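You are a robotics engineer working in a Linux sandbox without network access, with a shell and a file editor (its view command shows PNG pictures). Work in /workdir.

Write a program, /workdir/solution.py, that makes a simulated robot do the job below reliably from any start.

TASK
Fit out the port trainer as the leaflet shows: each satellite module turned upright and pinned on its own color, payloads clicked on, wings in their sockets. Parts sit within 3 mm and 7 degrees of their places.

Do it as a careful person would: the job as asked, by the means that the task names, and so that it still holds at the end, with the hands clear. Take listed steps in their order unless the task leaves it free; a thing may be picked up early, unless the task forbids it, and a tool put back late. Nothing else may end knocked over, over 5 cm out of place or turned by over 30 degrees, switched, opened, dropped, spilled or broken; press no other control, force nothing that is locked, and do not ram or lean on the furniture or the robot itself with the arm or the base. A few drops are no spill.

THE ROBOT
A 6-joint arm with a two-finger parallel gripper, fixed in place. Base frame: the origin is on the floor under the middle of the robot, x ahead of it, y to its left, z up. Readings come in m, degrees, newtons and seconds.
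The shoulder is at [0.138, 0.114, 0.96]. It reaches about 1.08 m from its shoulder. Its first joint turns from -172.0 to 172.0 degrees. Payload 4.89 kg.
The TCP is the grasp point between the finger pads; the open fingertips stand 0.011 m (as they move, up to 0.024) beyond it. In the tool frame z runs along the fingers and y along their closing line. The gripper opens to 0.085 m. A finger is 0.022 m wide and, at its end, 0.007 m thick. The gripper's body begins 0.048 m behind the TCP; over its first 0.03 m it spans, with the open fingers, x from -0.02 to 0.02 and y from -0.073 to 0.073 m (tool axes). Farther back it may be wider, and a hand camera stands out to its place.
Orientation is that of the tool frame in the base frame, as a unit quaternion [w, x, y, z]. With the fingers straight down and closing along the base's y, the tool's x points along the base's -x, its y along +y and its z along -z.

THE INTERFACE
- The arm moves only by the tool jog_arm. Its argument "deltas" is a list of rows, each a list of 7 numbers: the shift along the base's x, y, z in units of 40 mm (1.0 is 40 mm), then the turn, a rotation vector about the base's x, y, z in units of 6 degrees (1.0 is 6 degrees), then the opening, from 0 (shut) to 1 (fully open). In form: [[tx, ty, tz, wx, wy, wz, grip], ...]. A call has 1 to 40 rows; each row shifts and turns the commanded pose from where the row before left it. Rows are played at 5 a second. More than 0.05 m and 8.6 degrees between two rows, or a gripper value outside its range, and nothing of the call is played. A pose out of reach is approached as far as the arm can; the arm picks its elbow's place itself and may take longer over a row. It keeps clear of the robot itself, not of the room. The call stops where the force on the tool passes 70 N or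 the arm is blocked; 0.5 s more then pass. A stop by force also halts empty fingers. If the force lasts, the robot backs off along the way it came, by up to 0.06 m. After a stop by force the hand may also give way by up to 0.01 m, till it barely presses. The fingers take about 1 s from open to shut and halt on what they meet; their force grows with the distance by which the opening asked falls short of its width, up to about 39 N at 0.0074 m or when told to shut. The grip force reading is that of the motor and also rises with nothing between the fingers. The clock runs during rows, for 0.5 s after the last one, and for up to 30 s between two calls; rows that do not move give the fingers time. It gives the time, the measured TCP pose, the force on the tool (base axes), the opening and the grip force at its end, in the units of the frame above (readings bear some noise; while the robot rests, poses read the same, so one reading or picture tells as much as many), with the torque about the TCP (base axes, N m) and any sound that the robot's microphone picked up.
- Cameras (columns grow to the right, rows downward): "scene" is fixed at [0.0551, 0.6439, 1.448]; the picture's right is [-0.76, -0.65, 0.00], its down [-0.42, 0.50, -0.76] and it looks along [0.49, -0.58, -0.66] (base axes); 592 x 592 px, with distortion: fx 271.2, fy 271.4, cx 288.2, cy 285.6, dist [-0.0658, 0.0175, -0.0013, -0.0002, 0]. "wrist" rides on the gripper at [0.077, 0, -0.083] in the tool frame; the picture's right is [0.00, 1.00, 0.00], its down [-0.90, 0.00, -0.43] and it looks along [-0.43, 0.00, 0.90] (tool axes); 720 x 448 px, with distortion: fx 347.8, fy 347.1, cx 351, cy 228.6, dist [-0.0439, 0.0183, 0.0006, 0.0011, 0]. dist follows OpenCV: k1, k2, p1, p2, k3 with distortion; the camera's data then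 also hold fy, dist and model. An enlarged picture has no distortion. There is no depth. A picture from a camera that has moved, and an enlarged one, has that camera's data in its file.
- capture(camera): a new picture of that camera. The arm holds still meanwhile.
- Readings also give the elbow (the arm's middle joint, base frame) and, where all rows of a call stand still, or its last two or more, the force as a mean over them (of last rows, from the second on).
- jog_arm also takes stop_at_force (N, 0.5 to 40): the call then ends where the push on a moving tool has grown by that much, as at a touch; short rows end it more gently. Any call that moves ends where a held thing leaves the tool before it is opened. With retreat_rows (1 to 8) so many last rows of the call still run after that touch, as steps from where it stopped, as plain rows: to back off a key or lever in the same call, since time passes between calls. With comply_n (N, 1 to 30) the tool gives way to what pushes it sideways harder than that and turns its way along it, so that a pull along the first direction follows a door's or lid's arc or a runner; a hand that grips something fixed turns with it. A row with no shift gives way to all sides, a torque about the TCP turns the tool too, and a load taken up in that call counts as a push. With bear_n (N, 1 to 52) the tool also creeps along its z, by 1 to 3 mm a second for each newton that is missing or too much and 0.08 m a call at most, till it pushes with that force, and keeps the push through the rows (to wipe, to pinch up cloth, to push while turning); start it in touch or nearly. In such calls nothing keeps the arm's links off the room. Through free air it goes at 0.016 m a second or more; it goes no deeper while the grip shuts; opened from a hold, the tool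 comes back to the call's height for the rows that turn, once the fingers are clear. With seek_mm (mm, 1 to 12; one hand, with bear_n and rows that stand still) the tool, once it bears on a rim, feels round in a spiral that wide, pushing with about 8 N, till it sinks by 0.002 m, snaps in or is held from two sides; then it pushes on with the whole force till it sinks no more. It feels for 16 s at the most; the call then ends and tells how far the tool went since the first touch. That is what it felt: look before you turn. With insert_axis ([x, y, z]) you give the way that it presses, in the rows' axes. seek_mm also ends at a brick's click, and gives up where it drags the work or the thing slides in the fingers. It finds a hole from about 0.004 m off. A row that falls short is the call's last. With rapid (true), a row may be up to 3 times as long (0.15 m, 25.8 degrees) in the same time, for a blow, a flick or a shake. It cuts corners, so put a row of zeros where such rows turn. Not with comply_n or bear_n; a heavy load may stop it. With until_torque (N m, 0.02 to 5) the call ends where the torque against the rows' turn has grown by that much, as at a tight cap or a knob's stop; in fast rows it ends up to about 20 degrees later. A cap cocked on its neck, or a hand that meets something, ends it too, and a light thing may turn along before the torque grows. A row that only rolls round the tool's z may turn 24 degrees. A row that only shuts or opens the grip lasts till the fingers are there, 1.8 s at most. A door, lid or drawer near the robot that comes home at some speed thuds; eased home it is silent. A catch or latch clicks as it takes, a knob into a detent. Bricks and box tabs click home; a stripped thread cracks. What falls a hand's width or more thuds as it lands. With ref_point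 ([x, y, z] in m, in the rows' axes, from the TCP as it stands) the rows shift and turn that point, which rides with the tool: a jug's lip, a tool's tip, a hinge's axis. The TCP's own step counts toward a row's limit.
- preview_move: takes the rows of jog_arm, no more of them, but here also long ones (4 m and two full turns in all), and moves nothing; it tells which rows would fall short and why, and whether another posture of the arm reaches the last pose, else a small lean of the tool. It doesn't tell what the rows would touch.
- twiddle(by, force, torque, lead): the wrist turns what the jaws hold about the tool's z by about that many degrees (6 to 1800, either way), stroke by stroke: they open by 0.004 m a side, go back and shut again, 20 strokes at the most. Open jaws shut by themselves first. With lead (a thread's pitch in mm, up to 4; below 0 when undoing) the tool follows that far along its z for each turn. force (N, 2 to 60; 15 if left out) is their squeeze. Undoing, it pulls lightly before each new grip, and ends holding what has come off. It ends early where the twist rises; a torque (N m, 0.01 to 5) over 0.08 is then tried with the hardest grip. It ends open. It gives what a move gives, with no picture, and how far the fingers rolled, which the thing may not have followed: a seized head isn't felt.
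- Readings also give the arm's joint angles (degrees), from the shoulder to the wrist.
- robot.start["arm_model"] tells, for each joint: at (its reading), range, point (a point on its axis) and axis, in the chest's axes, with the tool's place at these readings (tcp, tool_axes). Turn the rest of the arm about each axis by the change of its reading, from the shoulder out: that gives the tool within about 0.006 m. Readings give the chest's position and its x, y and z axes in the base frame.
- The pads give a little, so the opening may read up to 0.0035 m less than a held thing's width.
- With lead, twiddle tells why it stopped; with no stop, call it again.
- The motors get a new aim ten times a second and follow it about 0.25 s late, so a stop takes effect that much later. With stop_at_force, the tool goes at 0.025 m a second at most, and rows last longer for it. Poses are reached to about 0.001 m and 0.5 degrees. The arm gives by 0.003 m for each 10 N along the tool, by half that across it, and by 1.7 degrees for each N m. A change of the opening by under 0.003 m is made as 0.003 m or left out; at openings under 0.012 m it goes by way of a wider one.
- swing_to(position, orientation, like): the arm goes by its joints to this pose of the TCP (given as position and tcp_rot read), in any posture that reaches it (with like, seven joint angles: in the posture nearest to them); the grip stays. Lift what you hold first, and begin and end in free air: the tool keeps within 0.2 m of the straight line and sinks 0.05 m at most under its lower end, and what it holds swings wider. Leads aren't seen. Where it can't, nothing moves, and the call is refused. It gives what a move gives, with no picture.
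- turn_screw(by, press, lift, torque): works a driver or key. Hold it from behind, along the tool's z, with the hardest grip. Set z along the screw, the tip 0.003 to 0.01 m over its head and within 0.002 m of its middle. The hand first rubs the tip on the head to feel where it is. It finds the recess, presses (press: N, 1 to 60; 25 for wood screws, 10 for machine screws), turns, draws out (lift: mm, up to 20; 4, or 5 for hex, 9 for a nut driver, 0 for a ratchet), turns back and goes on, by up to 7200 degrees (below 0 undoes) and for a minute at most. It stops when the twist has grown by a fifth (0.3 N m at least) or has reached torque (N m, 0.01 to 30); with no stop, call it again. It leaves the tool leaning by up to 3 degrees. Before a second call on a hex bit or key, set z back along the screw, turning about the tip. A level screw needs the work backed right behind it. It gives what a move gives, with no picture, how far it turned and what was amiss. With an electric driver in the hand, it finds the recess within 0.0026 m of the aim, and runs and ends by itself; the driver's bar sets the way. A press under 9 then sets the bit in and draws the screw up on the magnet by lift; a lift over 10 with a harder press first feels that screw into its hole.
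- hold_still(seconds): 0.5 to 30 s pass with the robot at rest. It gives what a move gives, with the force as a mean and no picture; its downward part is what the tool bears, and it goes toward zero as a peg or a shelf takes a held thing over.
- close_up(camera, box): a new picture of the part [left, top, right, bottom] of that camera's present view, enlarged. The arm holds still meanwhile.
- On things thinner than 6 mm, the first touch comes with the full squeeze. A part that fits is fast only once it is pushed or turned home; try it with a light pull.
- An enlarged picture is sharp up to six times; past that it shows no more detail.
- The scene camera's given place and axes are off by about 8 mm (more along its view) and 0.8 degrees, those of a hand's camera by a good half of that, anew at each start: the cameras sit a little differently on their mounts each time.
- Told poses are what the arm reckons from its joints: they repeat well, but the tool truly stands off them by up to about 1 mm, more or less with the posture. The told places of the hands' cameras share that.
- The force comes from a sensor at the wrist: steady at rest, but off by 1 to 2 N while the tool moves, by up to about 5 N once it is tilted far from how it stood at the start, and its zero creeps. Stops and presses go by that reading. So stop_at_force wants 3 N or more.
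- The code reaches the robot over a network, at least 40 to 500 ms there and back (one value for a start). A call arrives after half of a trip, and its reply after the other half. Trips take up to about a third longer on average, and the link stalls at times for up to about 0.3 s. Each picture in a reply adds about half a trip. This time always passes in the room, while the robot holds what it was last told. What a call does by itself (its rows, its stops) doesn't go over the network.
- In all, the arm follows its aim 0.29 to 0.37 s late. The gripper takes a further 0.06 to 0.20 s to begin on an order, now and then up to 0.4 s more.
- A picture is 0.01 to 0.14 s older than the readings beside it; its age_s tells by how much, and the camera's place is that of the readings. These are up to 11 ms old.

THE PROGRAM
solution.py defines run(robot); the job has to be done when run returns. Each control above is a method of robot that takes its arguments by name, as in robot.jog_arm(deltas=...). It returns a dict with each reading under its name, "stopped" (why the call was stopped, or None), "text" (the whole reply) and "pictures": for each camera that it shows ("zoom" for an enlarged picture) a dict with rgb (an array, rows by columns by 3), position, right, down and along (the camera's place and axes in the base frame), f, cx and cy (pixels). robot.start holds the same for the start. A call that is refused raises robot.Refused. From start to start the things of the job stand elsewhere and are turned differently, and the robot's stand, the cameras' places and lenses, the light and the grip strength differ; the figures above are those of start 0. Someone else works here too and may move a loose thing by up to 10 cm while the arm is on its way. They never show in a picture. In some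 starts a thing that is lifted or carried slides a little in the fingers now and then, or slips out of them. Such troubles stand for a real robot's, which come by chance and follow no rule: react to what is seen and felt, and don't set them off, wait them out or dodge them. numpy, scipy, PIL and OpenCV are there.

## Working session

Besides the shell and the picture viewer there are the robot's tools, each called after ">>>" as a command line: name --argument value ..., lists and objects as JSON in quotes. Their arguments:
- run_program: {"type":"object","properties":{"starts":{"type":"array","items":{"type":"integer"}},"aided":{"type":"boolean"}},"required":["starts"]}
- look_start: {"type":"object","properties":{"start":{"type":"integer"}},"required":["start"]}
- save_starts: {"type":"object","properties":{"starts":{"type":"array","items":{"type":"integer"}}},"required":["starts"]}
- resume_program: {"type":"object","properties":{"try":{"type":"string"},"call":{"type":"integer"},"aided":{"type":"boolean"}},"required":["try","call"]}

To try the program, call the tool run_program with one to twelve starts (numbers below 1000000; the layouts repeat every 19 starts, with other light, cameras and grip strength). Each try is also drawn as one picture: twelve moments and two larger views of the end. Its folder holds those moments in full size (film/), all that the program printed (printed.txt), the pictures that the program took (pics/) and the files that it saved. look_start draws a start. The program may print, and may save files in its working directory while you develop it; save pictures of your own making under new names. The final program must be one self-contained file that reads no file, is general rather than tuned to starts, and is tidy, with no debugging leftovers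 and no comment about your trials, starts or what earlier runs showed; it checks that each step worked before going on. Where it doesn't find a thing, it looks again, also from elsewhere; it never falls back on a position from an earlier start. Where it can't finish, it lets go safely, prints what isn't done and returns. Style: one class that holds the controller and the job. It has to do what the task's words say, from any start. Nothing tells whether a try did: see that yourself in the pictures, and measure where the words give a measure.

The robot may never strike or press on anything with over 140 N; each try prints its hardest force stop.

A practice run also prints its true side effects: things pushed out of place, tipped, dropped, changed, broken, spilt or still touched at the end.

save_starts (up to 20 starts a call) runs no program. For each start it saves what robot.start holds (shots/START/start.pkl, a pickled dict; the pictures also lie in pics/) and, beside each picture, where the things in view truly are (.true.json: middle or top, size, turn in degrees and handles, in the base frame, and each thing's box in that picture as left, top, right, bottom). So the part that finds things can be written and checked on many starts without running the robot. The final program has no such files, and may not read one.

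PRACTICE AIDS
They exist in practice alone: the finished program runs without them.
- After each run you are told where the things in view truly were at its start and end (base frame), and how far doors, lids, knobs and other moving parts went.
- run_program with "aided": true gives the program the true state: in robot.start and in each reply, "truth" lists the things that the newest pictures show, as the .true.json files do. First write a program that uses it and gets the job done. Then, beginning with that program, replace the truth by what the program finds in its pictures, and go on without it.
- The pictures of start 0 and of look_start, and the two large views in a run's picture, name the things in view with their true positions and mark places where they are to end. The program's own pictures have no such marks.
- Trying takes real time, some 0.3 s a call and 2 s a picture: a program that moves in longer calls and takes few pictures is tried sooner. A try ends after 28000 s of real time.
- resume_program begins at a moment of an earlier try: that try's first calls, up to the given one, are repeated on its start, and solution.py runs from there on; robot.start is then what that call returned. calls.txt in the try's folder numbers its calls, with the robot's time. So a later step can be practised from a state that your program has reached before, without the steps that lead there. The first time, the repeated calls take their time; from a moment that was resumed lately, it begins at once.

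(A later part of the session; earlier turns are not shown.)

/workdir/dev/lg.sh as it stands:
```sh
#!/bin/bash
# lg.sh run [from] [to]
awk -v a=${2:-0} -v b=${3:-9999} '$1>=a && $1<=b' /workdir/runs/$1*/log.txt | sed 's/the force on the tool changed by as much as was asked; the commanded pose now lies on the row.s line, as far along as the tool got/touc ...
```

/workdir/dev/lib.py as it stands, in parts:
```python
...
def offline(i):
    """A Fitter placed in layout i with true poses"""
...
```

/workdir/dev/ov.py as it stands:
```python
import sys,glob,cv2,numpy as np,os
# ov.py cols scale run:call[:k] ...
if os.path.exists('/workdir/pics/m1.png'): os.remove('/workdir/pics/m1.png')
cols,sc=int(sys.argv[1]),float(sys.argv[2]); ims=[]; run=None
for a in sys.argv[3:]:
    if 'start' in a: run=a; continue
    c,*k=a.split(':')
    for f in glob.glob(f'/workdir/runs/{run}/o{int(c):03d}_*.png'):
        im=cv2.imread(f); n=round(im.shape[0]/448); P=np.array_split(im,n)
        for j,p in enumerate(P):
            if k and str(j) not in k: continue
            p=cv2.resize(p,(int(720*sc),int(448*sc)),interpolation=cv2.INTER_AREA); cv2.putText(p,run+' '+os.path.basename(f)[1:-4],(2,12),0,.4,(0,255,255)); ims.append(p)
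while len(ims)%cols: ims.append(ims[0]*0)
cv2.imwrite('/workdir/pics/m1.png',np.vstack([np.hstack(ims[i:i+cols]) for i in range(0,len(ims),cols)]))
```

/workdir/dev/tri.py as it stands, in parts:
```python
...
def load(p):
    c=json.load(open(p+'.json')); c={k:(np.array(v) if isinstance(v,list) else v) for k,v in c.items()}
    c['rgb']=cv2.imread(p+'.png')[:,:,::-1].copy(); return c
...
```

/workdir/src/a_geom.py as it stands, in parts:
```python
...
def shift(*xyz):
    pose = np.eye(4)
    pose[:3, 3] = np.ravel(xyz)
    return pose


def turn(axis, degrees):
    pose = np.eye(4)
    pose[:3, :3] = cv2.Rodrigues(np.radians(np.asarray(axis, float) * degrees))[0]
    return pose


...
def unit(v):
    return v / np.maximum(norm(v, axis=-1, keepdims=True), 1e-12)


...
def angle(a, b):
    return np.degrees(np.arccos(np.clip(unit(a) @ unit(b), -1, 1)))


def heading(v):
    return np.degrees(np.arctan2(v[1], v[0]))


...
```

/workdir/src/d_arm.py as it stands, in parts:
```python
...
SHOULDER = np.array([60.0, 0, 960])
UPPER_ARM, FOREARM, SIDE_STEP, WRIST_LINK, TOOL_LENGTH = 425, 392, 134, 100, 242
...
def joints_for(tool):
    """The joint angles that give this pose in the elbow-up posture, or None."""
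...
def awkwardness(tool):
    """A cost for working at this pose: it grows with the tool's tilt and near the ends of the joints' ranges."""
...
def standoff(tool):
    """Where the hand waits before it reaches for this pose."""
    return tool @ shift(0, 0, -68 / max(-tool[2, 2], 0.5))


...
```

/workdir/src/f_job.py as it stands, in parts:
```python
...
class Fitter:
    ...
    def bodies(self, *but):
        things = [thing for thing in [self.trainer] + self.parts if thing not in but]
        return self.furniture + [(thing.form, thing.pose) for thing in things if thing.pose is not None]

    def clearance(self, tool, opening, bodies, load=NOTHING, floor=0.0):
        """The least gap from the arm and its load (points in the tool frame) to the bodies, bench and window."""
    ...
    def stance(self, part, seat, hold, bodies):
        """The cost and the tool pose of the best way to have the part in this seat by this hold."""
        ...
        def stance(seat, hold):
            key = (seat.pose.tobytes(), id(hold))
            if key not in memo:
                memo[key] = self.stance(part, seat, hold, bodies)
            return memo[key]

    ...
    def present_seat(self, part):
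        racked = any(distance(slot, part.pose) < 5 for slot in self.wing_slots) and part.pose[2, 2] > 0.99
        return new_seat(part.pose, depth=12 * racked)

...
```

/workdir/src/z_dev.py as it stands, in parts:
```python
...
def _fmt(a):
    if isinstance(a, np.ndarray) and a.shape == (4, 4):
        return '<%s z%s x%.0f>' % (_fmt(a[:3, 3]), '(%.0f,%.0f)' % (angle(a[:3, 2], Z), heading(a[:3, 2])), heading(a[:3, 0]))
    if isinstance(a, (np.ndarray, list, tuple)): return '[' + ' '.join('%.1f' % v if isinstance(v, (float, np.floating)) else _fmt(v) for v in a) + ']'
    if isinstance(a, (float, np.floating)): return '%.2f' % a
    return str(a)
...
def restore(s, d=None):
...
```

>>> run_program --starts '[34,44,45,46,47,48,49,50,51,52,53,54]' --aided true

```text
start 34: the program ran to its end; ended at 854 s after 346 calls; force stops 0; side effects: none; picture: runs/017_start34/film.png
truly, at the start (base frame, m): blue satellite module middle [0.594, 0.631, 0.757], turned -66.0 degrees; lock pin middle [0.61, -0.016, 0.761], turned -90.0 degrees; purple satellite module middle [0.792, 0.458, 0.757], turned 60.0 degrees; lock pin middle [0.61, -0.052, 0.761], turned -90.0 degrees; gold satellite module middle [0.648, 0.405, 0.757], turned -87.0 degrees; lock pin middle [0.61, -0.088, 0.761], turned -90.0 degrees; green satellite module middle [0.703, 0.564, 0.757], turned 129.0 degrees; lock pin middle [0.61, -0.124, 0.761], turned -90.0 degrees; solar wing middle [0.8, -0.018, 0.81], turned -90.0 degrees; solar wing middle [0.8, -0.102, 0.81], turned -90.0 degrees; dish antenna middle [0.756, 0.068, 0.762], turned -5.0 degrees; model thruster middle [0.638, -0.261, 0.761], turned -57.0 degrees; model telescope middle [0.718, -0.065, 0.768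], turned 84.0 degrees
truly, at the end (base frame, m): blue satellite module middle [0.745, 0.338, 0.834], turned -180.0 degrees; lock pin middle [0.745, 0.153, 0.805], turned 0.0 degrees; purple satellite module middle [0.669, 0.293, 0.834], turned 60.0 degrees; lock pin middle [0.745, 0.347, 0.805], turned 180.0 degrees; gold satellite module middle [0.669, 0.207, 0.834], turned 120.0 degrees; lock pin middle [0.661, 0.201, 0.805], turned -60.0 degrees; green satellite module middle [0.745, 0.162, 0.834], turned -180.0 degrees; lock pin middle [0.661, 0.298, 0.805], turned -120.0 degrees; solar wing middle [0.818, 0.293, 0.861], turned -60.0 degrees; solar wing middle [0.819, 0.207, 0.861], turned -120.0 degrees; dish antenna middle [0.745, 0.338, 0.885], turned -55.0 degrees; model thruster middle [0.669, 0.207, 0.884], turned -9.0 degrees; model telescope middle [0.745, 0.162, 0.891], turned 100.0 degrees; leaflet middle [1.002, 0.198, 0.873], turned -104.0 degrees
truly, parts that move: second window handle turns from 0 (shut) to 90 (open) degrees: 0 at the start, 0 to 0 on the way, 0 at the end
All parts are fitted.

start 44: the program ran to its end; ended at 835 s after 321 calls; force stops 0; side effects: none; picture: runs/017_start44/film.png
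truly, at the start (base frame, m): blue satellite module middle [0.496, 0.039, 0.757], turned -104.0 degrees; lock pin middle [0.51, -0.616, 0.761], turned -90.0 degrees; purple satellite module middle [0.681, -0.149, 0.757], turned 103.0 degrees; lock pin middle [0.51, -0.652, 0.761], turned -90.0 degrees; gold satellite module middle [0.533, -0.11, 0.757], turned -148.0 degrees; lock pin middle [0.51, -0.688, 0.761], turned -90.0 degrees; green satellite module middle [0.633, 0.065, 0.757], turned 116.0 degrees; lock pin middle [0.51, -0.724, 0.761], turned -90.0 degrees; solar wing middle [0.7, -0.618, 0.81], turned -90.0 degrees; solar wing middle [0.7, -0.702, 0.81], turned -90.0 degrees; dish antenna middle [0.856, -0.646, 0.762], turned -40.0 degrees; model thruster middle [0.754, -0.497, 0.761], turned -115.0 degrees; model telescope middle [0.529, -0.423, 0.768], turned 139.0 degrees
truly, at the end (base frame, m): blue satellite module middle [0.645, -0.262, 0.834], turned 0.0 degrees; lock pin middle [0.645, -0.447, 0.805], turned 0.0 degrees; purple satellite module middle [0.569, -0.306, 0.834], turned 60.0 degrees; lock pin middle [0.645, -0.253, 0.805], turned 180.0 degrees; gold satellite module middle [0.569, -0.394, 0.834], turned 120.0 degrees; lock pin middle [0.561, -0.399, 0.805], turned -60.0 degrees; green satellite module middle [0.645, -0.438, 0.834], turned 0.0 degrees; lock pin middle [0.561, -0.301, 0.805], turned -120.0 degrees; solar wing middle [0.718, -0.308, 0.861], turned -60.0 degrees; solar wing middle [0.718, -0.392, 0.861], turned -120.0 degrees; dish antenna middle [0.645, -0.262, 0.885], turned -40.0 degrees; model thruster middle [0.569, -0.394, 0.884], turned -114.0 degrees; model telescope middle [0.645, -0.438, 0.891], turned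 -124.0 degrees; leaflet middle [0.918, -0.306, 0.873], turned -92.0 degrees
truly, parts that move: second window handle turns from 0 (shut) to 90 (open) degrees: 0 at the start, 0 to 0 on the way, 0 at the end
All parts are fitted.

start 45: the program ran to its end; ended at 855 s after 339 calls; force stops 0; side effects: none; picture: runs/017_start45/film.png
truly, at the start (base frame, m): blue satellite module middle [0.649, 0.553, 0.757], turned -84.0 degrees; lock pin middle [0.66, -0.116, 0.761], turned -90.0 degrees; purple satellite module middle [0.908, 0.414, 0.757], turned 86.0 degrees; lock pin middle [0.66, -0.152, 0.761], turned -90.0 degrees; gold satellite module middle [0.721, 0.46, 0.757], turned -95.0 degrees; lock pin middle [0.66, -0.188, 0.761], turned -90.0 degrees; green satellite module middle [0.876, 0.577, 0.757], turned 112.0 degrees; lock pin middle [0.66, -0.224, 0.761], turned -90.0 degrees; solar wing middle [0.85, -0.118, 0.81], turned -90.0 degrees; solar wing middle [0.85, -0.202, 0.81], turned -90.0 degrees; dish antenna middle [0.839, -0.286, 0.762], turned 103.0 degrees; model thruster middle [0.996, -0.127, 0.761], turned -89.0 degrees; model telescope middle [0.584, -0.215, 0.768], turned 59.0 degrees
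truly, at the end (base frame, m): blue satellite module middle [0.795, 0.238, 0.834], turned 0.0 degrees; lock pin middle [0.795, 0.053, 0.805], turned 0.0 degrees; purple satellite module middle [0.719, 0.194, 0.834], turned 60.0 degrees; lock pin middle [0.795, 0.247, 0.805], turned -180.0 degrees; gold satellite module middle [0.719, 0.106, 0.834], turned 119.0 degrees; lock pin middle [0.711, 0.101, 0.805], turned -60.0 degrees; green satellite module middle [0.795, 0.062, 0.834], turned 0.0 degrees; lock pin middle [0.711, 0.199, 0.805], turned -120.0 degrees; solar wing middle [0.868, 0.193, 0.861], turned -60.0 degrees; solar wing middle [0.868, 0.108, 0.861], turned -120.0 degrees; dish antenna middle [0.795, 0.238, 0.885], turned 163.0 degrees; model thruster middle [0.719, 0.106, 0.884], turned -69.0 degrees; model telescope middle [0.795, 0.062, 0.891], turned 86.0 degrees
truly, parts that move: second window handle turns from 0 (shut) to 90 (open) degrees: 0 at the start, 0 to 0 on the way, 0 at the end
All parts are fitted.

start 46: the program crashed; ended at 118 s after 41 calls; force stops 0; side effects: none; picture: runs/017_start46/film.png
truly, at the start (base frame, m): blue satellite module middle [0.667, 0.633, 0.757], turned -55.0 degrees; lock pin middle [0.66, -0.066, 0.761], turned -90.0 degrees; purple satellite module middle [0.838, 0.458, 0.757], turned 63.0 degrees; lock pin middle [0.66, -0.102, 0.761], turned -90.0 degrees; gold satellite module middle [0.666, 0.455, 0.757], turned -100.0 degrees; lock pin middle [0.66, -0.138, 0.761], turned -90.0 degrees; green satellite module middle [0.787, 0.58, 0.757], turned 117.0 degrees; lock pin middle [0.66, -0.174, 0.761], turned -90.0 degrees; solar wing middle [0.85, -0.068, 0.81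], turned -90.0 degrees; solar wing middle [0.85, -0.152, 0.81], turned -90.0 degrees; dish antenna middle [0.642, 0.044, 0.762], turned 13.0 degrees; model thruster middle [0.784, 0.014, 0.761], turned 145.0 degrees; model telescope middle [0.718, -0.272, 0.768], turned -164.0 degrees; second window handle middle [0.506, -0.529, 1.027], turned to 0.0 degrees (shut 0.0, open 90.0)
truly, at the end (base frame, m): blue satellite module middle [0.667, 0.633, 0.757], turned -55.0 degrees; lock pin middle [0.66, -0.066, 0.761], turned -90.0 degrees; purple satellite module middle [0.838, 0.458, 0.757], turned 63.0 degrees; lock pin middle [0.66, -0.102, 0.761], turned -90.0 degrees; gold satellite module middle [0.666, 0.455, 0.757], turned -100.0 degrees; green satellite module middle [0.805, 0.65, 0.765], turned 175.0 degrees; dish antenna middle [0.642, 0.044, 0.762], turned 13.0 degrees; model thruster middle [0.784, 0.014, 0.761], turned 145.0 degrees
truly, parts that move: second window handle turns from 0 (shut) to 90 (open) degrees: 0 at the start, 0 to 0 on the way, 0 at the end
Traceback (most recent call last):
  File "solution.py", line 1624, in fit
    self.advance(part)
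    ~~~~~~~~~~~~^^^^^^
  File "solution.py", line 1606, in advance
    plan = self.plan(part)
  File "solution.py", line 1398, in plan
    raise RuntimeError(f"the {part.name} cannot be gripped where it lies")
RuntimeError: the green module cannot be gripped where it lies

During handling of the above exception, another exception occurred:

Traceback (most recent call last):
  File "solution.py", line 1662, in run
    Fitter(robot).run()
    ~~~~~~~~~~~~~~~~~^^
  File "solution.py", line 1651, in run
    self.fit_all(self.kit.modules)
    ~~~~~~~~~~~~^^^^^^^^^^^^^^^^^^
  File "solution.py", line 1641, in fit_all
    self.fit(part)
    ~~~~~~~~^^^^^^
  File "solution.py", line 1626, in fit
    log('TROUBLE', _sys.exc_info()[1])  #DEV
    ~~~^^^^^^^^^^^^^^^^^^^^^^^^^^^^^^^
  File "solution.py", line 1678, in log
    assert _D.quiet or _D.n < 7
           ^^^^^^^^^^^^^^^^^^^^
AssertionError

start 47: the program ran to its end; ended at 933 s after 360 calls; force stops 0; side effects: none; picture: runs/017_start47/film.png
truly, at the start (base frame, m): blue satellite module middle [0.506, 0.442, 0.757], turned -54.0 degrees; lock pin middle [0.51, -0.216, 0.761], turned -90.0 degrees; purple satellite module middle [0.703, 0.3, 0.757], turned 53.0 degrees; lock pin middle [0.51, -0.252, 0.761], turned -90.0 degrees; gold satellite module middle [0.581, 0.289, 0.757], turned -89.0 degrees; lock pin middle [0.51, -0.288, 0.761], turned -90.0 degrees; green satellite module middle [0.696, 0.417, 0.757], turned 109.0 degrees; lock pin middle [0.51, -0.324, 0.761], turned -90.0 degrees; solar wing middle [0.7, -0.218, 0.81], turned -90.0 degrees; solar wing middle [0.7, -0.302, 0.81], turned -90.0 degrees; dish antenna middle [0.616, -0.392, 0.762], turned 163.0 degrees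; model thruster middle [0.72, -0.13, 0.761], turned 3.0 degrees; model telescope middle [0.641, -0.145, 0.768], turned -32.0 degrees; leaflet middle [0.916, 0.137, 0.873], turned -88.0 degrees
truly, at the end (base frame, m): blue satellite module middle [0.645, 0.138, 0.834], turned -180.0 degrees; lock pin middle [0.645, -0.047, 0.805], turned 0.0 degrees; purple satellite module middle [0.569, 0.094, 0.834], turned 60.0 degrees; lock pin middle [0.645, 0.147, 0.805], turned 180.0 degrees; gold satellite module middle [0.569, 0.007, 0.834], turned 120.0 degrees; lock pin middle [0.561, 0.001, 0.805], turned -60.0 degrees; green satellite module middle [0.645, -0.038, 0.834], turned 0.0 degrees; lock pin middle [0.561, 0.098, 0.805], turned -120.0 degrees; solar wing middle [0.719, 0.093, 0.861], turned -60.0 degrees; solar wing middle [0.718, 0.008, 0.861], turned -120.0 degrees; dish antenna middle [0.645, 0.138, 0.885], turned -145.0 degrees; model thruster middle [0.569, 0.007, 0.884], turned -21.0 degrees; model telescope middle [0.645, -0.038, 0.891], turned -36.0 degrees
All parts are fitted.

start 48: the program ran to its end; ended at 797 s after 315 calls; force stops 0; side effects: none; picture: runs/017_start48/film.png
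truly, at the start (base frame, m): blue satellite module middle [0.624, 0.471, 0.757], turned -59.0 degrees; lock pin middle [0.61, -0.216, 0.761], turned -90.0 degrees; purple satellite module middle [0.685, 0.224, 0.757], turned 96.0 degrees; lock pin middle [0.61, -0.252, 0.761], turned -90.0 degrees; gold satellite module middle [0.621, 0.36, 0.757], turned -100.0 degrees; lock pin middle [0.61, -0.288, 0.761], turned -90.0 degrees; green satellite module middle [0.859, 0.312, 0.757], turned 108.0 degrees; lock pin middle [0.61, -0.324, 0.761], turned -90.0 degrees; solar wing middle [0.8, -0.218, 0.81], turned -90.0 degrees; solar wing middle [0.8, -0.302, 0.81], turned -90.0 degrees; dish antenna middle [0.596, -0.063, 0.762], turned 131.0 degrees; model thruster middle [0.689, -0.289, 0.761], turned -29.0 degrees; model telescope middle [0.698, -0.144, 0.768], turned 153.0 degrees; second window handle middle [0.456, -0.679, 1.027], turned to 0.0 degrees (shut 0.0, open 90.0)
truly, at the end (base frame, m): blue satellite module middle [0.745, 0.138, 0.834], turned -180.0 degrees; lock pin middle [0.745, -0.047, 0.805], turned 0.0 degrees; purple satellite module middle [0.669, 0.094, 0.834], turned 60.0 degrees; lock pin middle [0.745, 0.147, 0.805], turned 180.0 degrees; gold satellite module middle [0.669, 0.006, 0.834], turned 120.0 degrees; lock pin middle [0.661, 0.001, 0.805], turned -60.0 degrees; green satellite module middle [0.745, -0.038, 0.834], turned 0.0 degrees; lock pin middle [0.661, 0.099, 0.805], turned -120.0 degrees; solar wing middle [0.818, 0.092, 0.861], turned -60.0 degrees; solar wing middle [0.818, 0.008, 0.861], turned -120.0 degrees; dish antenna middle [0.745, 0.138, 0.885], turned 130.0 degrees; model thruster middle [0.669, 0.006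, 0.884], turned -1.0 degrees; model telescope middle [0.745, -0.038, 0.891], turned 172.0 degrees
truly, parts that move: second window handle turns from 0 (shut) to 90 (open) degrees: 0 at the start, 0 to 0 on the way, 0 at the end
All parts are fitted.

start 49: the program ran to its end; ended at 1140 s after 380 calls; force stops 0; side effects: none; picture: runs/017_start49/film.png
truly, at the start (base frame, m): blue satellite module middle [0.714, 0.519, 0.757], turned -48.0 degrees; lock pin middle [0.71, -0.116, 0.761], turned -90.0 degrees; purple satellite module middle [0.887, 0.37, 0.757], turned 113.0 degrees; lock pin middle [0.71, -0.152, 0.761], turned -90.0 degrees; gold satellite module middle [0.73, 0.343, 0.757], turned -94.0 degrees; lock pin middle [0.71, -0.188, 0.761], turned -90.0 degrees; green satellite module middle [0.915, 0.58, 0.757], turned 65.0 degrees; lock pin middle [0.71, -0.224, 0.761], turned -90.0 degrees; solar wing middle [0.9, -0.118, 0.81], turned -90.0 degrees; solar wing middle [0.9, -0.202, 0.81], turned -90.0 degrees; dish antenna middle [0.887, -0.03, 0.762], turned -20.0 degrees; model thruster middle [0.82, -0.318, 0.761], turned -168.0 degrees; model telescope middle [0.665, 0.084, 0.768], turned -70.0 degrees; second window handle middle [0.556, -0.579, 1.027], turned to 0.0 degrees (shut 0.0, open 90.0)
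truly, at the end (base frame, m): blue satellite module middle [0.845, 0.238, 0.834], turned -180.0 degrees; lock pin middle [0.845, 0.053, 0.805], turned 0.0 degrees; purple satellite module middle [0.769, 0.194, 0.834], turned 60.0 degrees; lock pin middle [0.845, 0.247, 0.805], turned 180.0 degrees; gold satellite module middle [0.769, 0.106, 0.834], turned 120.0 degrees; lock pin middle [0.761, 0.101, 0.805], turned -60.0 degrees; green satellite module middle [0.845, 0.062, 0.834], turned 0.0 degrees; lock pin middle [0.761, 0.199, 0.805], turned -120.0 degrees; solar wing middle [0.918, 0.193, 0.861], turned -60.0 degrees; solar wing middle [0.918, 0.107, 0.861], turned -120.0 degrees; dish antenna middle [0.845, 0.238, 0.885], turned 171.0 degrees; model thruster middle [0.769, 0.106, 0.884], turned -133.0 degrees; model telescope middle [0.845, 0.062, 0.891], turned -76.0 degrees
truly, parts that move: second window handle turns from 0 (shut) to 90 (open) degrees: 0 at the start, 0 to 0 on the way, 0 at the end
All parts are fitted.

start 50: the program ran to its end; ended at 788 s after 313 calls; force stops 0; side effects: none; picture: runs/017_start50/film.png
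truly, at the start (base frame, m): blue satellite module middle [0.645, 0.479, 0.757], turned -73.0 degrees; lock pin middle [0.66, -0.166, 0.761], turned -90.0 degrees; purple satellite module middle [0.892, 0.319, 0.757], turned 82.0 degrees; lock pin middle [0.66, -0.202, 0.761], turned -90.0 degrees; gold satellite module middle [0.698, 0.368, 0.757], turned -101.0 degrees; lock pin middle [0.66, -0.238, 0.761], turned -90.0 degrees; green satellite module middle [0.84, 0.476, 0.757], turned 83.0 degrees; lock pin middle [0.66, -0.274, 0.761], turned -90.0 degrees; solar wing middle [0.85, -0.168, 0.81], turned -90.0 degrees; solar wing middle [0.85, -0.252, 0.81], turned -90.0 degrees; dish antenna middle [0.67, -0.08, 0.762], turned -44.0 degrees; model thruster middle [1.047, -0.106, 0.761], turned -12.0 degrees; model telescope middle [0.847, -0.322, 0.768], turned 119.0 degrees
truly, at the end (base frame, m): blue satellite module middle [0.795, 0.188, 0.834], turned 180.0 degrees; lock pin middle [0.796, 0.003, 0.805], turned 0.0 degrees; purple satellite module middle [0.719, 0.144, 0.834], turned 60.0 degrees; lock pin middle [0.795, 0.197, 0.805], turned -180.0 degrees; gold satellite module middle [0.719, 0.057, 0.834], turned 120.0 degrees; lock pin middle [0.711, 0.051, 0.805], turned -60.0 degrees; green satellite module middle [0.795, 0.012, 0.834], turned 0.0 degrees; lock pin middle [0.711, 0.148, 0.805], turned -120.0 degrees; solar wing middle [0.869, 0.142, 0.861], turned -60.0 degrees; solar wing middle [0.868, 0.057, 0.861], turned -120.0 degrees; dish antenna middle [0.795, 0.188, 0.885], turned -24.0 degrees; model thruster middle [0.719, 0.057, 0.884], turned -23.0 degrees; model telescope middle [0.795, 0.012, 0.891], turned 173.0 degrees
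truly, parts that move: second window handle turns from 0 (shut) to 90 (open) degrees: 0 at the start, 0 to 0 on the way, 0 at the end
All parts are fitted.

start 51: the program ran to its end; ended at 793 s after 318 calls; force stops 0; side effects: none; picture: runs/017_start51/film.png
truly, at the start (base frame, m): blue satellite module middle [0.631, 0.588, 0.757], turned -75.0 degrees; lock pin middle [0.61, -0.066, 0.761], turned -90.0 degrees; purple satellite module middle [0.828, 0.489, 0.757], turned 75.0 degrees; lock pin middle [0.61, -0.102, 0.761], turned -90.0 degrees; gold satellite module middle [0.692, 0.413, 0.757], turned -140.0 degrees; lock pin middle [0.61, -0.138, 0.761], turned -90.0 degrees; green satellite module middle [0.849, 0.615, 0.757], turned 123.0 degrees; lock pin middle [0.61, -0.174, 0.761], turned -90.0 degrees; solar wing middle [0.8, -0.068, 0.81], turned -90.0 degrees; solar wing middle [0.8, -0.152, 0.81], turned -90.0 degrees; dish antenna middle [0.727, -0.208, 0.762], turned -127.0 degrees; model thruster middle [0.644, 0.095, 0.761], turned 146.0 degrees; model telescope middle [0.873, -0.063, 0.768], turned -169.0 degrees; second window handle middle [0.456, -0.529, 1.027], turned to 0.0 degrees (shut 0.0, open 90.0)
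truly, at the end (base frame, m): blue satellite module middle [0.745, 0.288, 0.834], turned 0.0 degrees; lock pin middle [0.746, 0.103, 0.805], turned 0.0 degrees; purple satellite module middle [0.669, 0.244, 0.834], turned 60.0 degrees; lock pin middle [0.745, 0.297, 0.805], turned 180.0 degrees; gold satellite module middle [0.669, 0.156, 0.834], turned 120.0 degrees; lock pin middle [0.661, 0.152, 0.805], turned -60.0 degrees; green satellite module middle [0.745, 0.112, 0.834], turned 0.0 degrees; lock pin middle [0.661, 0.249, 0.805], turned -120.0 degrees; solar wing middle [0.818, 0.242, 0.861], turned -60.0 degrees; solar wing middle [0.818, 0.157, 0.861], turned -120.0 degrees; dish antenna middle [0.745, 0.288, 0.885], turned -87.0 degrees; model thruster middle [0.669, 0.156, 0.884], turned -68.0 degrees; model telescope middle [0.745, 0.112, 0.891], turned -125.0 degrees
truly, parts that move: second window handle turns from 0 (shut) to 90 (open) degrees: 0 at the start, 0 to 0 on the way, 0 at the end
All parts are fitted.

start 52: the program ran to its end; ended at 1063 s after 388 calls; force stops 0; side effects: none; picture: runs/017_start52/film.png
truly, at the start (base frame, m): blue satellite module middle [0.695, 0.419, 0.757], turned -61.0 degrees; lock pin middle [0.71, -0.216, 0.761], turned -90.0 degrees; purple satellite module middle [0.91, 0.307, 0.757], turned 89.0 degrees; lock pin middle [0.71, -0.252, 0.761], turned -90.0 degrees; gold satellite module middle [0.736, 0.266, 0.757], turned -146.0 degrees; lock pin middle [0.71, -0.288, 0.761], turned -90.0 degrees; green satellite module middle [0.899, 0.465, 0.757], turned 136.0 degrees; lock pin middle [0.71, -0.324, 0.761], turned -90.0 degrees; solar wing middle [0.9,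 -0.218, 0.81], turned -90.0 degrees; solar wing middle [0.9, -0.302, 0.81], turned -90.0 degrees; dish antenna middle [1.078, -0.292, 0.762], turned 111.0 degrees; model thruster middle [1.018, -0.153, 0.761], turned -39.0 degrees; model telescope middle [0.64, -0.281, 0.768], turned 127.0 degrees; second window handle middle [0.556, -0.679, 1.027], turned to 0.0 degrees (shut 0.0, open 90.0)
truly, at the end (base frame, m): blue satellite module middle [0.845, 0.138, 0.834], turned -180.0 degrees; lock pin middle [0.845, -0.047, 0.805], turned 0.0 degrees; purple satellite module middle [0.769, 0.094, 0.834], turned 60.0 degrees; lock pin middle [0.846, 0.147, 0.805], turned -180.0 degrees; gold satellite module middle [0.769, 0.006, 0.834], turned 120.0 degrees; lock pin middle [0.761, 0.001, 0.805], turned -60.0 degrees; green satellite module middle [0.845, -0.038, 0.834], turned 0.0 degrees; lock pin middle [0.761, 0.099, 0.805], turned -120.0 degrees; solar wing middle [0.919, 0.092, 0.861], turned -60.0 degrees; solar wing middle [0.918, 0.008, 0.861], turned -120.0 degrees; dish antenna middle [0.845, 0.138, 0.885], turned 115.0 degrees; model thruster middle [0.769, 0.006, 0.884], turned -35.0 degrees; model telescope middle [0.845, -0.038, 0.891], turned 156.0 degrees; leaflet middle [1.109, 0.13, 0.873], turned -78.0 degrees
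truly, parts that move: second window handle turns from 0 (shut) to 90 (open) degrees: 0 at the start, 0 to 0 on the way, 0 at the end
All parts are fitted.

start 53: the program ran to its end; ended at 756 s after 301 calls; force stops 0; side effects: none; picture: runs/017_start53/film.png
truly, at the start (base frame, m): blue satellite module middle [0.594, 0.631, 0.757], turned -66.0 degrees; lock pin middle [0.61, -0.016, 0.761], turned -90.0 degrees; purple satellite module middle [0.792, 0.458, 0.757], turned 60.0 degrees; lock pin middle [0.61, -0.052, 0.761], turned -90.0 degrees; gold satellite module middle [0.648, 0.405, 0.757], turned -87.0 degrees; lock pin middle [0.61, -0.088, 0.761], turned -90.0 degrees; green satellite module middle [0.703, 0.564, 0.757], turned 129.0 degrees; lock pin middle [0.61, -0.124, 0.761], turned -90.0 degrees; solar wing middle [0.8, -0.018, 0.81], turned -90.0 degrees; solar wing middle [0.8, -0.102, 0.81], turned -90.0 degrees; dish antenna middle [0.756, 0.068, 0.762], turned -5.0 degrees; model thruster middle [0.638, -0.261, 0.761], turned -57.0 degrees; model telescope middle [0.718, -0.065, 0.768], turned 84.0 degrees
truly, at the end (base frame, m): blue satellite module middle [0.745, 0.338, 0.834], turned -180.0 degrees; lock pin middle [0.745, 0.153, 0.805], turned 0.0 degrees; purple satellite module middle [0.669, 0.294, 0.834], turned 60.0 degrees; lock pin middle [0.745, 0.347, 0.805], turned -180.0 degrees; gold satellite module middle [0.669, 0.206, 0.834], turned 120.0 degrees; lock pin middle [0.661, 0.202, 0.805], turned -60.0 degrees; green satellite module middle [0.745, 0.162, 0.834], turned -180.0 degrees; lock pin middle [0.661, 0.298, 0.805], turned -120.0 degrees; solar wing middle [0.818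, 0.292, 0.861], turned -60.0 degrees; solar wing middle [0.818, 0.207, 0.861], turned -120.0 degrees; dish antenna middle [0.745, 0.338, 0.885], turned -55.0 degrees; model thruster middle [0.669, 0.206, 0.884], turned -10.0 degrees; model telescope middle [0.745, 0.162, 0.891], turned 105.0 degrees; leaflet middle [1.002, 0.198, 0.873], turned -104.0 degrees
truly, parts that move: second window handle turns from 0 (shut) to 90 (open) degrees: 0 at the start, 0 to 0 on the way, 0 at the end
All parts are fitted.

start 54: the program ran to its end; ended at 761 s after 303 calls; force stops 0; side effects: none; picture: runs/017_start54/film.png
truly, at the start (base frame, m): blue satellite module middle [0.574, 0.651, 0.757], turned -80.0 degrees; lock pin middle [0.61, -0.016, 0.761], turned -90.0 degrees; purple satellite module middle [0.782, 0.421, 0.757], turned 93.0 degrees; lock pin middle [0.61, -0.052, 0.761], turned -90.0 degrees; gold satellite module middle [0.609, 0.446, 0.757], turned -99.0 degrees; lock pin middle [0.61, -0.088, 0.761], turned -90.0 degrees; green satellite module middle [0.839, 0.613, 0.757], turned 86.0 degrees; lock pin middle [0.61, -0.124, 0.761], turned -90.0 degrees; solar wing middle [0.8, -0.018, 0.81], turned -90.0 degrees; solar wing middle [0.8, -0.102, 0.81], turned -90.0 degrees; dish antenna middle [0.697, -0.22, 0.762], turned -26.0 degrees; model thruster middle [0.9, 0.176, 0.761], turned 131.0 degrees; model telescope middle [0.828, -0.163, 0.768], turned -156.0 degrees
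truly, at the end (base frame, m): blue satellite module middle [0.745, 0.338, 0.834], turned 180.0 degrees; lock pin middle [0.746, 0.153, 0.805], turned 0.0 degrees; purple satellite module middle [0.669, 0.293, 0.834], turned 60.0 degrees; lock pin middle [0.745, 0.347, 0.805], turned -180.0 degrees; gold satellite module middle [0.669, 0.206, 0.834], turned 120.0 degrees; lock pin middle [0.661, 0.201, 0.805], turned -60.0 degrees; green satellite module middle [0.745, 0.162, 0.834], turned 180.0 degrees; lock pin middle [0.661, 0.298, 0.805], turned -120.0 degrees; solar wing middle [0.819, 0.293, 0.861], turned -60.0 degrees; solar wing middle [0.818, 0.208, 0.861], turned -120.0 degrees; dish antenna middle [0.745, 0.338, 0.885], turned 24.0 degrees; model thruster middle [0.669, 0.206, 0.884], turned 132.0 degrees; model telescope middle [0.745, 0.162, 0.891], turned -137.0 degrees
truly, parts that move: second window handle turns from 0 (shut) to 90 (open) degrees: 0 at the start, 0 to 0 on the way, 0 at the end
All parts are fitted.
```

```bash
cd /workdir && export OMP_NUM_THREADS=1 && W=220 dev/lg.sh 017_start46 24 45 | grep -v spot | head -24; ls runs/017_start46 | grep -E "^o|state" | tr '\n' ' '; python dev/ov.py 3 0.75 017_start46 41:0 41:1 41:2; python dev/odd.py 017 | cut -c1-130 | grep -v start46 | head -60
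```

```text
24 90s reached [0.5 0.7 0.2 0 0.4 -0.1]
25 92s width 50.10
27 95s    reply stopped in row 5: the held thing left the tool; the commanded pose is now the measured one [] [0.7 0.1 0.1]
27 95s TROUBLE the green module slipped out of the fingers
35 109s study green module [[0.9 <[808.4 646.7 764.4] z(90,-47) x43>] [0 <[794.9 111.7 837.8] z(0,0) x-90>]] [[0.9 <[808.5 646.7 764.4] z(90,-47) x43>]]
35 109s TROUBLE the green module cannot be gripped where it lies
36 112s TROUBLE the green module cannot be gripped where it lies
37 114s TROUBLE the green module cannot be gripped where it lies
38 115s TROUBLE the green module cannot be gripped where it lies
39 116s TROUBLE the green module cannot be gripped where it lies
40 117s TROUBLE the green module cannot be gripped where it lies
41 118s TROUBLE the green module cannot be gripped where it lies
o019_survey.png o022_pick.png o035_study.png state019.pkl state028.pkl state036.pkl state037.pkl state038.pkl state039.pkl state040.pkl state041.pkl == 017_start34 ['345', '845s']
   39 TROUBLE the fingers missed the green module
   47 study green module .8 <647 539 757 z(90,120)> .0 <745 161 838 z(0,0)> .8 <647 539 757 z(90,120)>
   141 load green pin 0.71 0 -0.3 0.2 0 0.1 -0.1 16.10
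   166 load again 0.67 -0.7 0.2 0.7 0.1 9.8 -0.6
   170 load again 0.72 0 0 0.2 0 -11.2 0.5
   207 load again 0.69 0 0.2 0.1 0 0 0
   220 plan purple pin 10.63 lean 120 16 0 -31.8 27.6 116.4 140.3 82.1 -28.8 -3.2 35.3 99.1 104.4 91.6 -2.7
   245 load again 0.63 0 0 -0.1 0 0 -0.1
   274 check telescope 0.47 0.3 0.6 0.1
== 017_start44 ['320', '824s']
   19 spot telescope 0.45 <529.0 -424.1 740.2 z(0,27) x-1>
   25 study telescope .5 <529 -424 740 z(0,50)> .0 <660 77 757 z(90,26)> .5 <529 -424 740 z(0,59)> .5 <528 -424 740 z(0,36)>
   56 reached 1.6 -49.1 29.1 0.2 -0.1 -0.4
   57 TROUBLE the fingers missed the blue module
   65 study blue module .8 <672 10 757 z(90,-88)> .0 <645 -263 837 z(0,175)> .8 <672 10 757 z(90,-88)>
   123 review telescope 0.40 0.67
   132 load green pin 0.86 -0.1 0.1 0.1 0 0 0.1 16.00
   157 load blue pin 0.79 0.3 -0.4 -0.3 0.1 0 0 16.00
   173 pick telescope 0.30 -0.2 0.7 0.3 0.1 -0.2 -0.4 <528.8 -423.6 740.3 z(0,-156) x3> 0.10
   195 load gold pin 0.86 0 0.2 0.1 0 0 0.1 16.00
   220 load again 0.69 -0.1 0.3 0.3 0 -0.2 0.1
   249 check telescope 0.71 0.6 1.5 0.1
== 017_start45 ['338', '845s']
   3 trainer 0.64 795.6 142.4 740
   19 spot telescope 0.26 <583.9 -214.6 739.9 z(0,-29) x-4>
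   41 study telescope .7 <583 -214 739 z(0,30)> .0 <901 587 757 z(90,22)> .7 <583 -214 739 z(0,30)>
   150 load green pin 0.80 -0.1 0.2 -0.1 -0.1 -0.1 0 16.00
   175 load blue pin 0.74 0.2 0 0.3 -0.1 0 0 16.00
   175 host 0.43 0.7 -0.4 0.9 0 0 0
   200 load again 0.67 -0.2 0 -0.2 0 -0.1 0.1
   213 plan purple pin 10.64 lean 120 16 0 -34.1 34.5 104.2 138.9 89.9 -37.3 -40.3 51.7 69.1 97.0 108.9 -36.3
   238 load again 0.59 -0.1 0 0.3 0.1 0 -0.1
   27 TROUBLE the green module slipped out of the fingers
   35 study green module .9 <808 646 764 z(90,-47)> .0 <794 111 837 z(0,0)> .9 <808 646 764 z(90,-47)>
   35 TROUBLE the green module cannot be gripped where it lies
   36 TROUBLE the green module cannot be gripped where it lies
   37 TROUBLE the green module cannot be gripped where it lies
   38 TROUBLE the green module cannot be gripped where it lies
   39 TROUBLE the green module cannot be gripped where it lies
   40 TROUBLE the green module cannot be gripped where it lies
   41 TROUBLE the green module cannot be gripped where it lies
== 017_start47 ['359', '925s']
   65 TROUBLE the fingers missed the blue module
   73 study blue module .8 <515 353 759 z(90,120)> .0 <644 138 839 z(0,0)> .8 <515 353 758 z(91,120)>
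   98 load again 0.68 -4.1 0.1 4.1 0.2 1.3 0.1
   153 load green pin 0.81 -0.2 0.1 0 0 -0.1 0 16.00
   178 load blue pin 0.76 -0.2 0 -0.3 0 -0.2 0.1 16.00
   203 load gold pin 0.74 0 -0.1 -0.1 0 0 0 16.00
   216 plan purple pin 10.60 lean 120 16 0 -52.2 26.8 118.5 145.4 89.8 -55.0 -55.1 47.3 75.9 93.3 87.5 4.3
   241 load again 0.66 -0.2 0 0.9 0 1.8 -0.1
   262 TROUBLE the telescope slipped out of the fingers
   270 study telescope .5 <586 -305 756 z(90,-171)> .1 <644 -37 864 z(0,-174)> .7 <584 -307 753 z(73,-178)>
   344 load again 0.70 -0.2 0.1 7.1 0 0.3 0.4
== 017_start48 ['314', '789s']
   139 load green pin 0.79 -0.2 0.1 -0.1 0 0 0 16.00
   164 load blue pin 0.75 0 0 -0.1 0 0 0 16.00
   189 load again 0.69 0.1 0 0.1 0 0 0
   214 load again 0.63 -0.1 -0.1 0.4 0 0.1 -0.1
== 017_start49 ['379', '1130s']Traceback (most recent call last):
  File "/workdir/dev/ov.py", line 14, in <module>
    cv2.imwrite('/workdir/pics/m1.png',np.vstack([np.hstack(ims[i:i+cols]) for i in range(0,len(ims),cols)]))
                                       ~~~~~~~~~^^^^^^^^^^^^^^^^^^^^^^^^^^^^^^^^^^^^^^^^^^^^^^^^^^^^^^^^^^^^
    return _nx.concatenate(arrs, 0, dtype=dtype, casting=casting)
           ~~~~~~~~~~~~~~~^^^^^^^^^^^^^^^^^^^^^^^^^^^^^^^^^^^^^^^
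ValueError: need at least one array to concatenate
```

View /workdir/pics/m1.png

```text
The path /workdir/pics/m1.png does not exist. Please provide a valid path.
```

```bash
cd /workdir && export OMP_NUM_THREADS=1 && python dev/ov.py 3 0.75 017_start46 22 35:0 35:1 017_start34 166 170 017_start44 173; W=120 dev/lg.sh 017_start34 163 186; W=120 dev/lg.sh 017_start34 34 39; python dev/odd.py 017 | cut -c1-130 | sed -n '/start49/,$p' | grep -vE "load (again|\w+ pin) 0.[6-9]" | head -40
```

```text
163 434s load blue pin 0.69 [0 -0.2 -1.0 -0.1 0.6 0.4] 16.10
163 434s load again 0.71 [-0.5 0 -0.4 0 0.3 0.7]
163 434s load blue pin 0.71 [0.1 0 -0.2 0 0.1 0.1] 16.10
166 439s load blue pin 0.66 [0.1 -0.4 -0.4 0 0.1 -0.3] 16.10
166 439s load again 0.67 [-0.7 0.2 0.7 0.1 9.8 -0.6]
166 439s host 0.69 [-0.1 -0.5 0.4 0 0 0]
167 442s   gap 47 6 46.60
168 446s    reply stopped in row 16: touch [] [0.2 1.7 -1.2]
168 446s   gap 28.75 8 35.90
170 448s load blue pin 0.69 [-0.4 0.2 0.7 0 -2.7 0.3] 16.10
170 448s load again 0.72 [0 0 0.2 0 -11.2 0.5]
170 448s host 0.73 [0.1 -0.4 0.1 0 0 0]
171 451s   gap 47 6 47.53
172 456s   gap 28.75 8 28.63
173 458s   gap 20 12 19.93
180 473s    reply stopped in row 13: touch [] [0 1.7 -0.3]
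180 473s pushed [-0.4 0.2 0.4 0.5 0.2 0.2]
183 478s check blue pin 0.99 [0.6 0.7 0.3]
183 478s plan gold pin 8.52 lean 105 16 0 [-27.5 27.3 129.2 170.1 83.1 -26.3] [-3.5 29.0 111.7 125.8 90.9 -3.4]
186 494s pick gold pin 0.78 [1.0 0.1 -0.6 0 0.1 -0.6] <[593.3 -88.3 749.9] z(120,179) x-1> 0.42
34 112s pick green module 0.80 [0 0.5 -0.3 0 0.1 -0.1] <[573.5 493.8 757.8] z(90,120) x-168> 0.42
36 120s reached [0.1 0.5 -0.7 -0.3 -0.1 -0.2]
37 122s width 0.00
39 127s TROUBLE the fingers missed the green module
== 017_start49 ['379', '1130s']
   19 plan green module 10.40 lean -45 74 0 19.5 83.9 25.2 144.1 59.7 144.1 13.1 46.7 118.6 209.5 99.3 9.4
   50 pick blue module 0.00 -0.2 -0.1 0 0 0 -2.8 <710.1 515.7 756.9 z(90,-141) x-134> 0.42
   50 not clear
   57 study blue module .9 <696 434 756 z(90,-138)> .0 <844 237 837 z(0,11)> .9 <696 434 757 z(90,-138)>
   223 load again 0.59 0.3 -0.1 0 0 0.3 0.2
   276 TROUBLE the dish slipped out of the fingers
   284 study dish .9 <990 254 780 z(155,-24)> .1 <844 237 863 z(0,-16)> .9 <989 254 780 z(153,-24)>
   291 TROUBLE the dish slipped out of the fingers
   299 study dish .5 <993 249 782 z(157,170)> .1 <844 237 863 z(0,-108)> .9 <989 249 783 z(180,92)>
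   314 pick dish 0.79 1.3 5.3 -0.9 -0.2 0.4 13.9 <684.1 367.3 780.4 z(156,-151) x-151> 0.42
== 017_start50 ['312', '779s']
== 017_start51 ['317', '784s']
   231 check telescope 0.48 1.0 0.6 0.1
   238 TROUBLE the thruster slipped out of the fingers
   246 study thruster .8 <636 91 752 z(83,-157)> .0 <668 156 863 z(0,117)> .8 <636 91 751 z(82,-156)>
== 017_start52 ['387', '1054s']
   3 trainer 0.60 841.6 44.0 740
   19 spot telescope 0.28 <639.6 -281.0 738.9 z(0,-71) x-2>
   37 study telescope .0 None .0 <918 484 755 z(90,46)> .0 None .0 None
   45 study telescope .0 <1047 -11 752 z(90,-151)> .0 <918 484 755 z(90,46)> .0 <1047 -10 751 z(89,-148)> .0 <910 -316 857 z(169,1
   53 study telescope .8 <639 -281 738 z(0,47)> .0 <918 484 755 z(90,46)> .8 <639 -281 738 z(0,42)>
   137 pick purple module 0.44 0.7 -0.4 0.6 -0.2 0 -0.1 <675.3 263.2 756.9 z(90,90) x-91> 0.42
   349 plan right wing 9.94 lean -45 50 12 -23.6 58.8 58.7 69.8 85.2 4.3 -30 54.1 85.7 180.5 69.0 -22.7
== 017_start53 ['300', '747s']
== 017_start54 ['302', '752s']
   77 plan purple module 9.85 lean 90 74 0 21.0 60.1 54.9 115.1 90 108.4 30.6 42.8 89.8 132.6 90 0.6
   93 pick purple module 0.48 0.5 -0.5 0.4 -0.1 -0.1 0 <573.2 462.9 757.1 z(90,120) x125> 0.42
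   231 check telescope 0.45 1.1 0.4 0.1
   293 check right wing 0.46 0.8 -0.7 0.3
```

View /workdir/pics/m1.png

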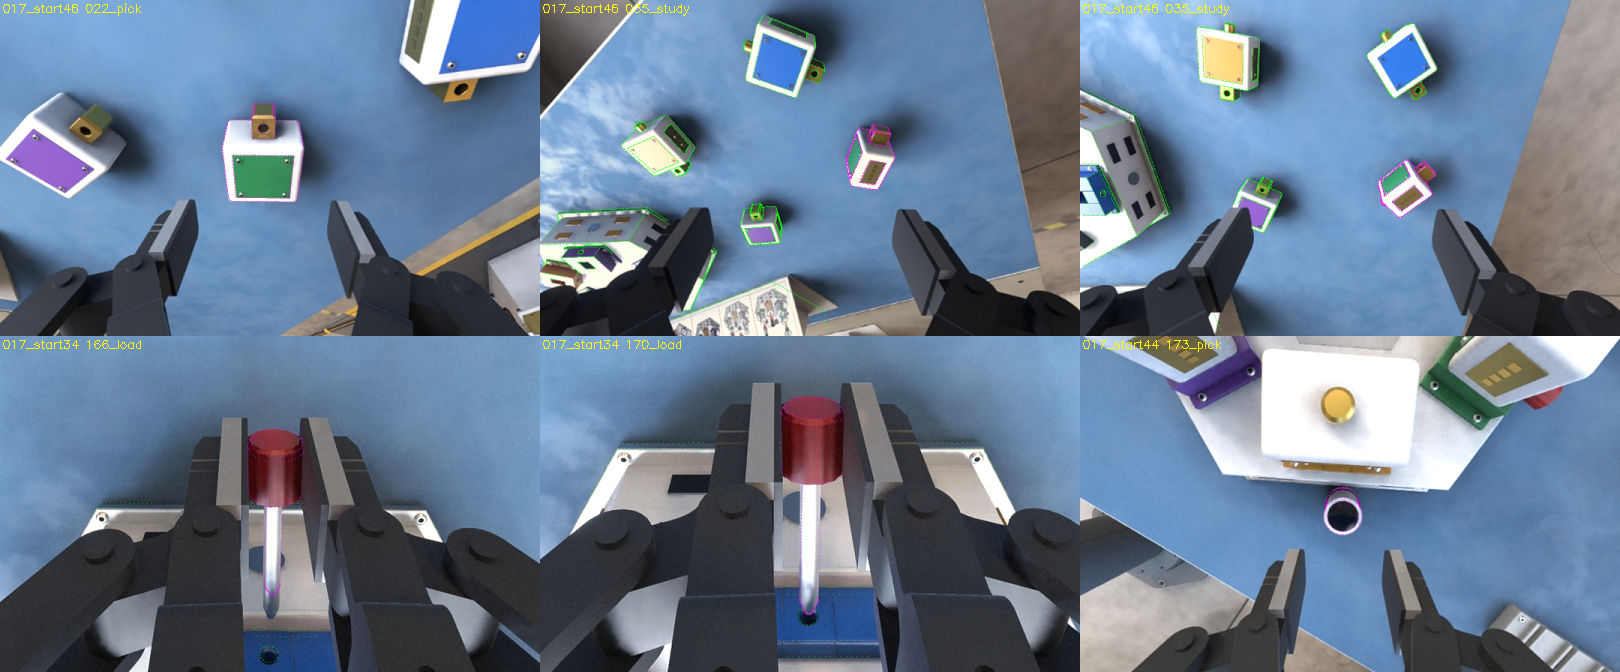

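```bash
cd /workdir && export OMP_NUM_THREADS=1 && cat > /tmp/t46.py <<'E'
exec(open('/workdir/dev/lib.py').read())
f=offline(8); restore(f,pickle.load(open('runs/017_start46/state036.pkl','rb'))); p=f.parts[0]
print(_fmt(p.pose)); src=f.present_seat(p); B=f.bodies(p)
for h in p.holds:
    for r in p.turns:
        t=p.pose@r@h.tool
        if awkwardness(t)<np.inf:
            print(h.width,h.lean,h.risk,'tilt %.0f'%angle(t[:3,2],-Z),joints_for(t),joints_for(standoff(t)) is not None,joints_for(shift(0,0,72)@t) is not None,'%.1f %.1f'%(f.clearance(t,h.opening,B),f.clearance(t,h.opening,[])),f.stance(p,src,h,B)[0])
E
python /tmp/t46.py; cat dev/t_drop.py
```

```text
<[808.4 646.7 764.4] z(90,-47) x43>
exec(open('/workdir/dev/lib.py').read())
rng=np.random.default_rng(int(sys.argv[1])); which=[int(a) for a in sys.argv[3:]]
for n in range(int(sys.argv[2])):
    i=rng.integers(19); k=which[n%len(which)]; f=offline(i); p=f.parts[k]
    for q in f.parts[:k]: q.pose=f.place_of(q.seat); q.fitted=True
    if p.pose is None: continue
    a,b=p.pose[:3,3],f.place_of(p.seat)[:3,3]
    while True:
        c=a+rng.uniform(0,1)*(b-a)+rng.normal(0,45,3); c[2]=f.bench+DECK*f.over_deck(c)
        tilts=sorted({round(r[2,2],3) for r in p.rests}); t=rng.choice(tilts); R=[r for r in p.rests if round(r[2,2],3)==t]
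        r=turn(Z,rng.uniform(0,360))@R[rng.integers(len(R))]
        pose=shift(c-carry(r,p.form.middle)*(1,1,0))@r
        if apart(p.form,shift(0,0,1.5)@pose,f.bodies(p),0.5) and c[0]-f.trainer.pose[0,3]>-230: break
    p.pose=pose; f.tool=shift(f.trainer.pose[:3,3]+[-100,0,330])@DOWN; out=[]; t=time.time()
    dry(f,p,out)
    print(i,p.name,(c-f.trainer.pose[:3,3]).round().astype(int),'z(%.0f,%.0f)'%(angle(pose[:3,2],Z),heading(pose[:3,2])),' '.join(out),flush=True)
```

```bash
cd /workdir && export OMP_NUM_THREADS=1 && cat > /tmp/t46.py <<'E'
exec(open('/workdir/dev/lib.py').read())
f=offline(8); restore(f,pickle.load(open('runs/017_start46/state036.pkl','rb'))); p=f.parts[0]
def raw(tool):
    wrist = tool[:3, 3] - TOOL_LENGTH * tool[:3, 2] - SHOULDER
    base = heading(wrist) - np.degrees(np.arcsin(SIDE_STEP / max(np.hypot(*wrist[:2]), SIDE_STEP)))
    plane = turn(Z, base)[:3, :3]
    wrist, x, z = wrist @ plane, tool[:3, 0] @ plane, tool[:3, 2] @ plane
    link = unit(np.array([-z[2], 0, z[0]]))
    out, _, up = wrist - WRIST_LINK * link
    return np.hypot(out,up), np.degrees(np.arctan2(link @ (tool[:3, 1] @ plane), -link @ x))
for h in p.holds:
    for r in p.turns:
        t=p.pose@r@h.tool
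        if t[2,2]<-0.2 and h.risk in (0,3): print(h.width,h.lean,'tilt %.0f hd %.0f'%(angle(t[:3,2],-Z),heading(t[:3,2])),'%.0f roll %.0f'%raw(t),end=' | ')
print(f.robot.start['arm_model'])
E
python /tmp/t46.py
```

```text
34.5 -165 tilt 75 hd -47 909 roll 105 | 34.5 -150 tilt 60 hd -47 898 roll 95 | 34.5 -135 tilt 45 hd -47 889 roll 90 | 34.5 -120 tilt 30 hd -47 883 roll 87 | 34.5 -105 tilt 15 hd -47 881 roll 83 | 34.5 -90 tilt 0 hd -55 882 roll 80 | 34.5 -75 tilt 15 hd 133 887 roll 75 | 34.5 -60 tilt 30 hd 133 897 roll 70 | 34.5 -45 tilt 45 hd 133 910 roll 62 | 34.5 -30 tilt 60 hd 133 931 roll 50 | 34.5 -15 tilt 75 hd 133 967 roll 30 | 34.5 15 tilt 75 hd 133 967 roll -150 | 34.5 30 tilt 60 hd 133 931 roll -130 | 34.5 45 tilt 45 hd 133 910 roll -118 | 34.5 60 tilt 30 hd 133 897 roll -110 | 34.5 75 tilt 15 hd 133 887 roll -105 | 34.5 90 tilt 0 hd -55 882 roll -100 | 34.5 105 tilt 15 hd -47 881 roll -97 | 34.5 120 tilt 30 hd -47 883 roll -93 | 34.5 135 tilt 45 hd -47 889 roll -90 | 34.5 150 tilt 60 hd -47 898 roll -85 | 34.5 165 tilt 75 hd -47 909 roll -75 | 74 -165 tilt 15 hd 43 818 roll 170 | 74 -150 tilt 30 hd 43 767 roll 170 | 74 -135 tilt 45 hd 43 735 roll 171 | 74 -120 tilt 60 hd 43 727 roll 173 | 74 -105 tilt 75 hd 43 745 roll 176 | 74 -75 tilt 75 hd -137 1197 roll 178 | 74 -60 tilt 60 hd -137 1148 roll 176 | 74 -45 tilt 45 hd -137 1088 roll 174 | 74 -30 tilt 30 hd -136 1021 roll 172 | 74 -15 tilt 15 hd -136 951 roll 171 | 74 0 tilt 0 hd -55 882 roll 170 | 74 15 tilt 15 hd 43 818 roll 170 | 74 30 tilt 30 hd 43 767 roll 170 | 74 45 tilt 45 hd 43 735 roll 171 | 74 60 tilt 60 hd 43 727 roll 173 | 74 75 tilt 75 hd 43 745 roll 176 | 74 105 tilt 75 hd -137 1197 roll 178 | 74 120 tilt 60 hd -137 1148 roll 176 | 74 135 tilt 45 hd -137 1088 roll 174 | 74 150 tilt 30 hd -136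 1021 roll 172 | 74 165 tilt 15 hd -136 951 roll 171 | 74 180 tilt 0 hd -55 882 roll 170 | {'at': [23.59, 7.72, 0.0, 96.55, 104.2, 89.96, 23.55], 'range': [[-170.0, 170.0], [-95.0, 112.0], [0.0, 0.0], [2.0, 164.0], [-66.0, 273.0], [-170.0, 170.0], [-175.0, 175.0]], 'point': [[0.06, 0.0, 0.0], [0.0048, 0.1265, 0.0], [0.0048, 0.1265, 0.0], [0.1096, 0.0293, 0.4211], [0.4577, 0.1813, 0.3245], [0.4069, 0.2977, 0.3245], [0.4984, 0.3377, 0.2243]], 'axis': [[0.0, 0.0, 1.0], [-0.4001, 0.9165, 0.0], [0.0, 0.0, 0.0], [-0.4001, 0.9165, 0.0], [0.4001, -0.9165, 0.0], [-0.9165, -0.4001, 0.0015], [-0.0016, 0.0, -1.0]], 'slides': [False, False, False, False, False, False, False], 'tcp': [0.4981, 0.3377, 0.0823], 'tool_axes': [[-1.0, -0.0007, 0.0016], [-0.0007, 1.0, 0.0], [-0.0016, 0.0, -1.0]]}
```

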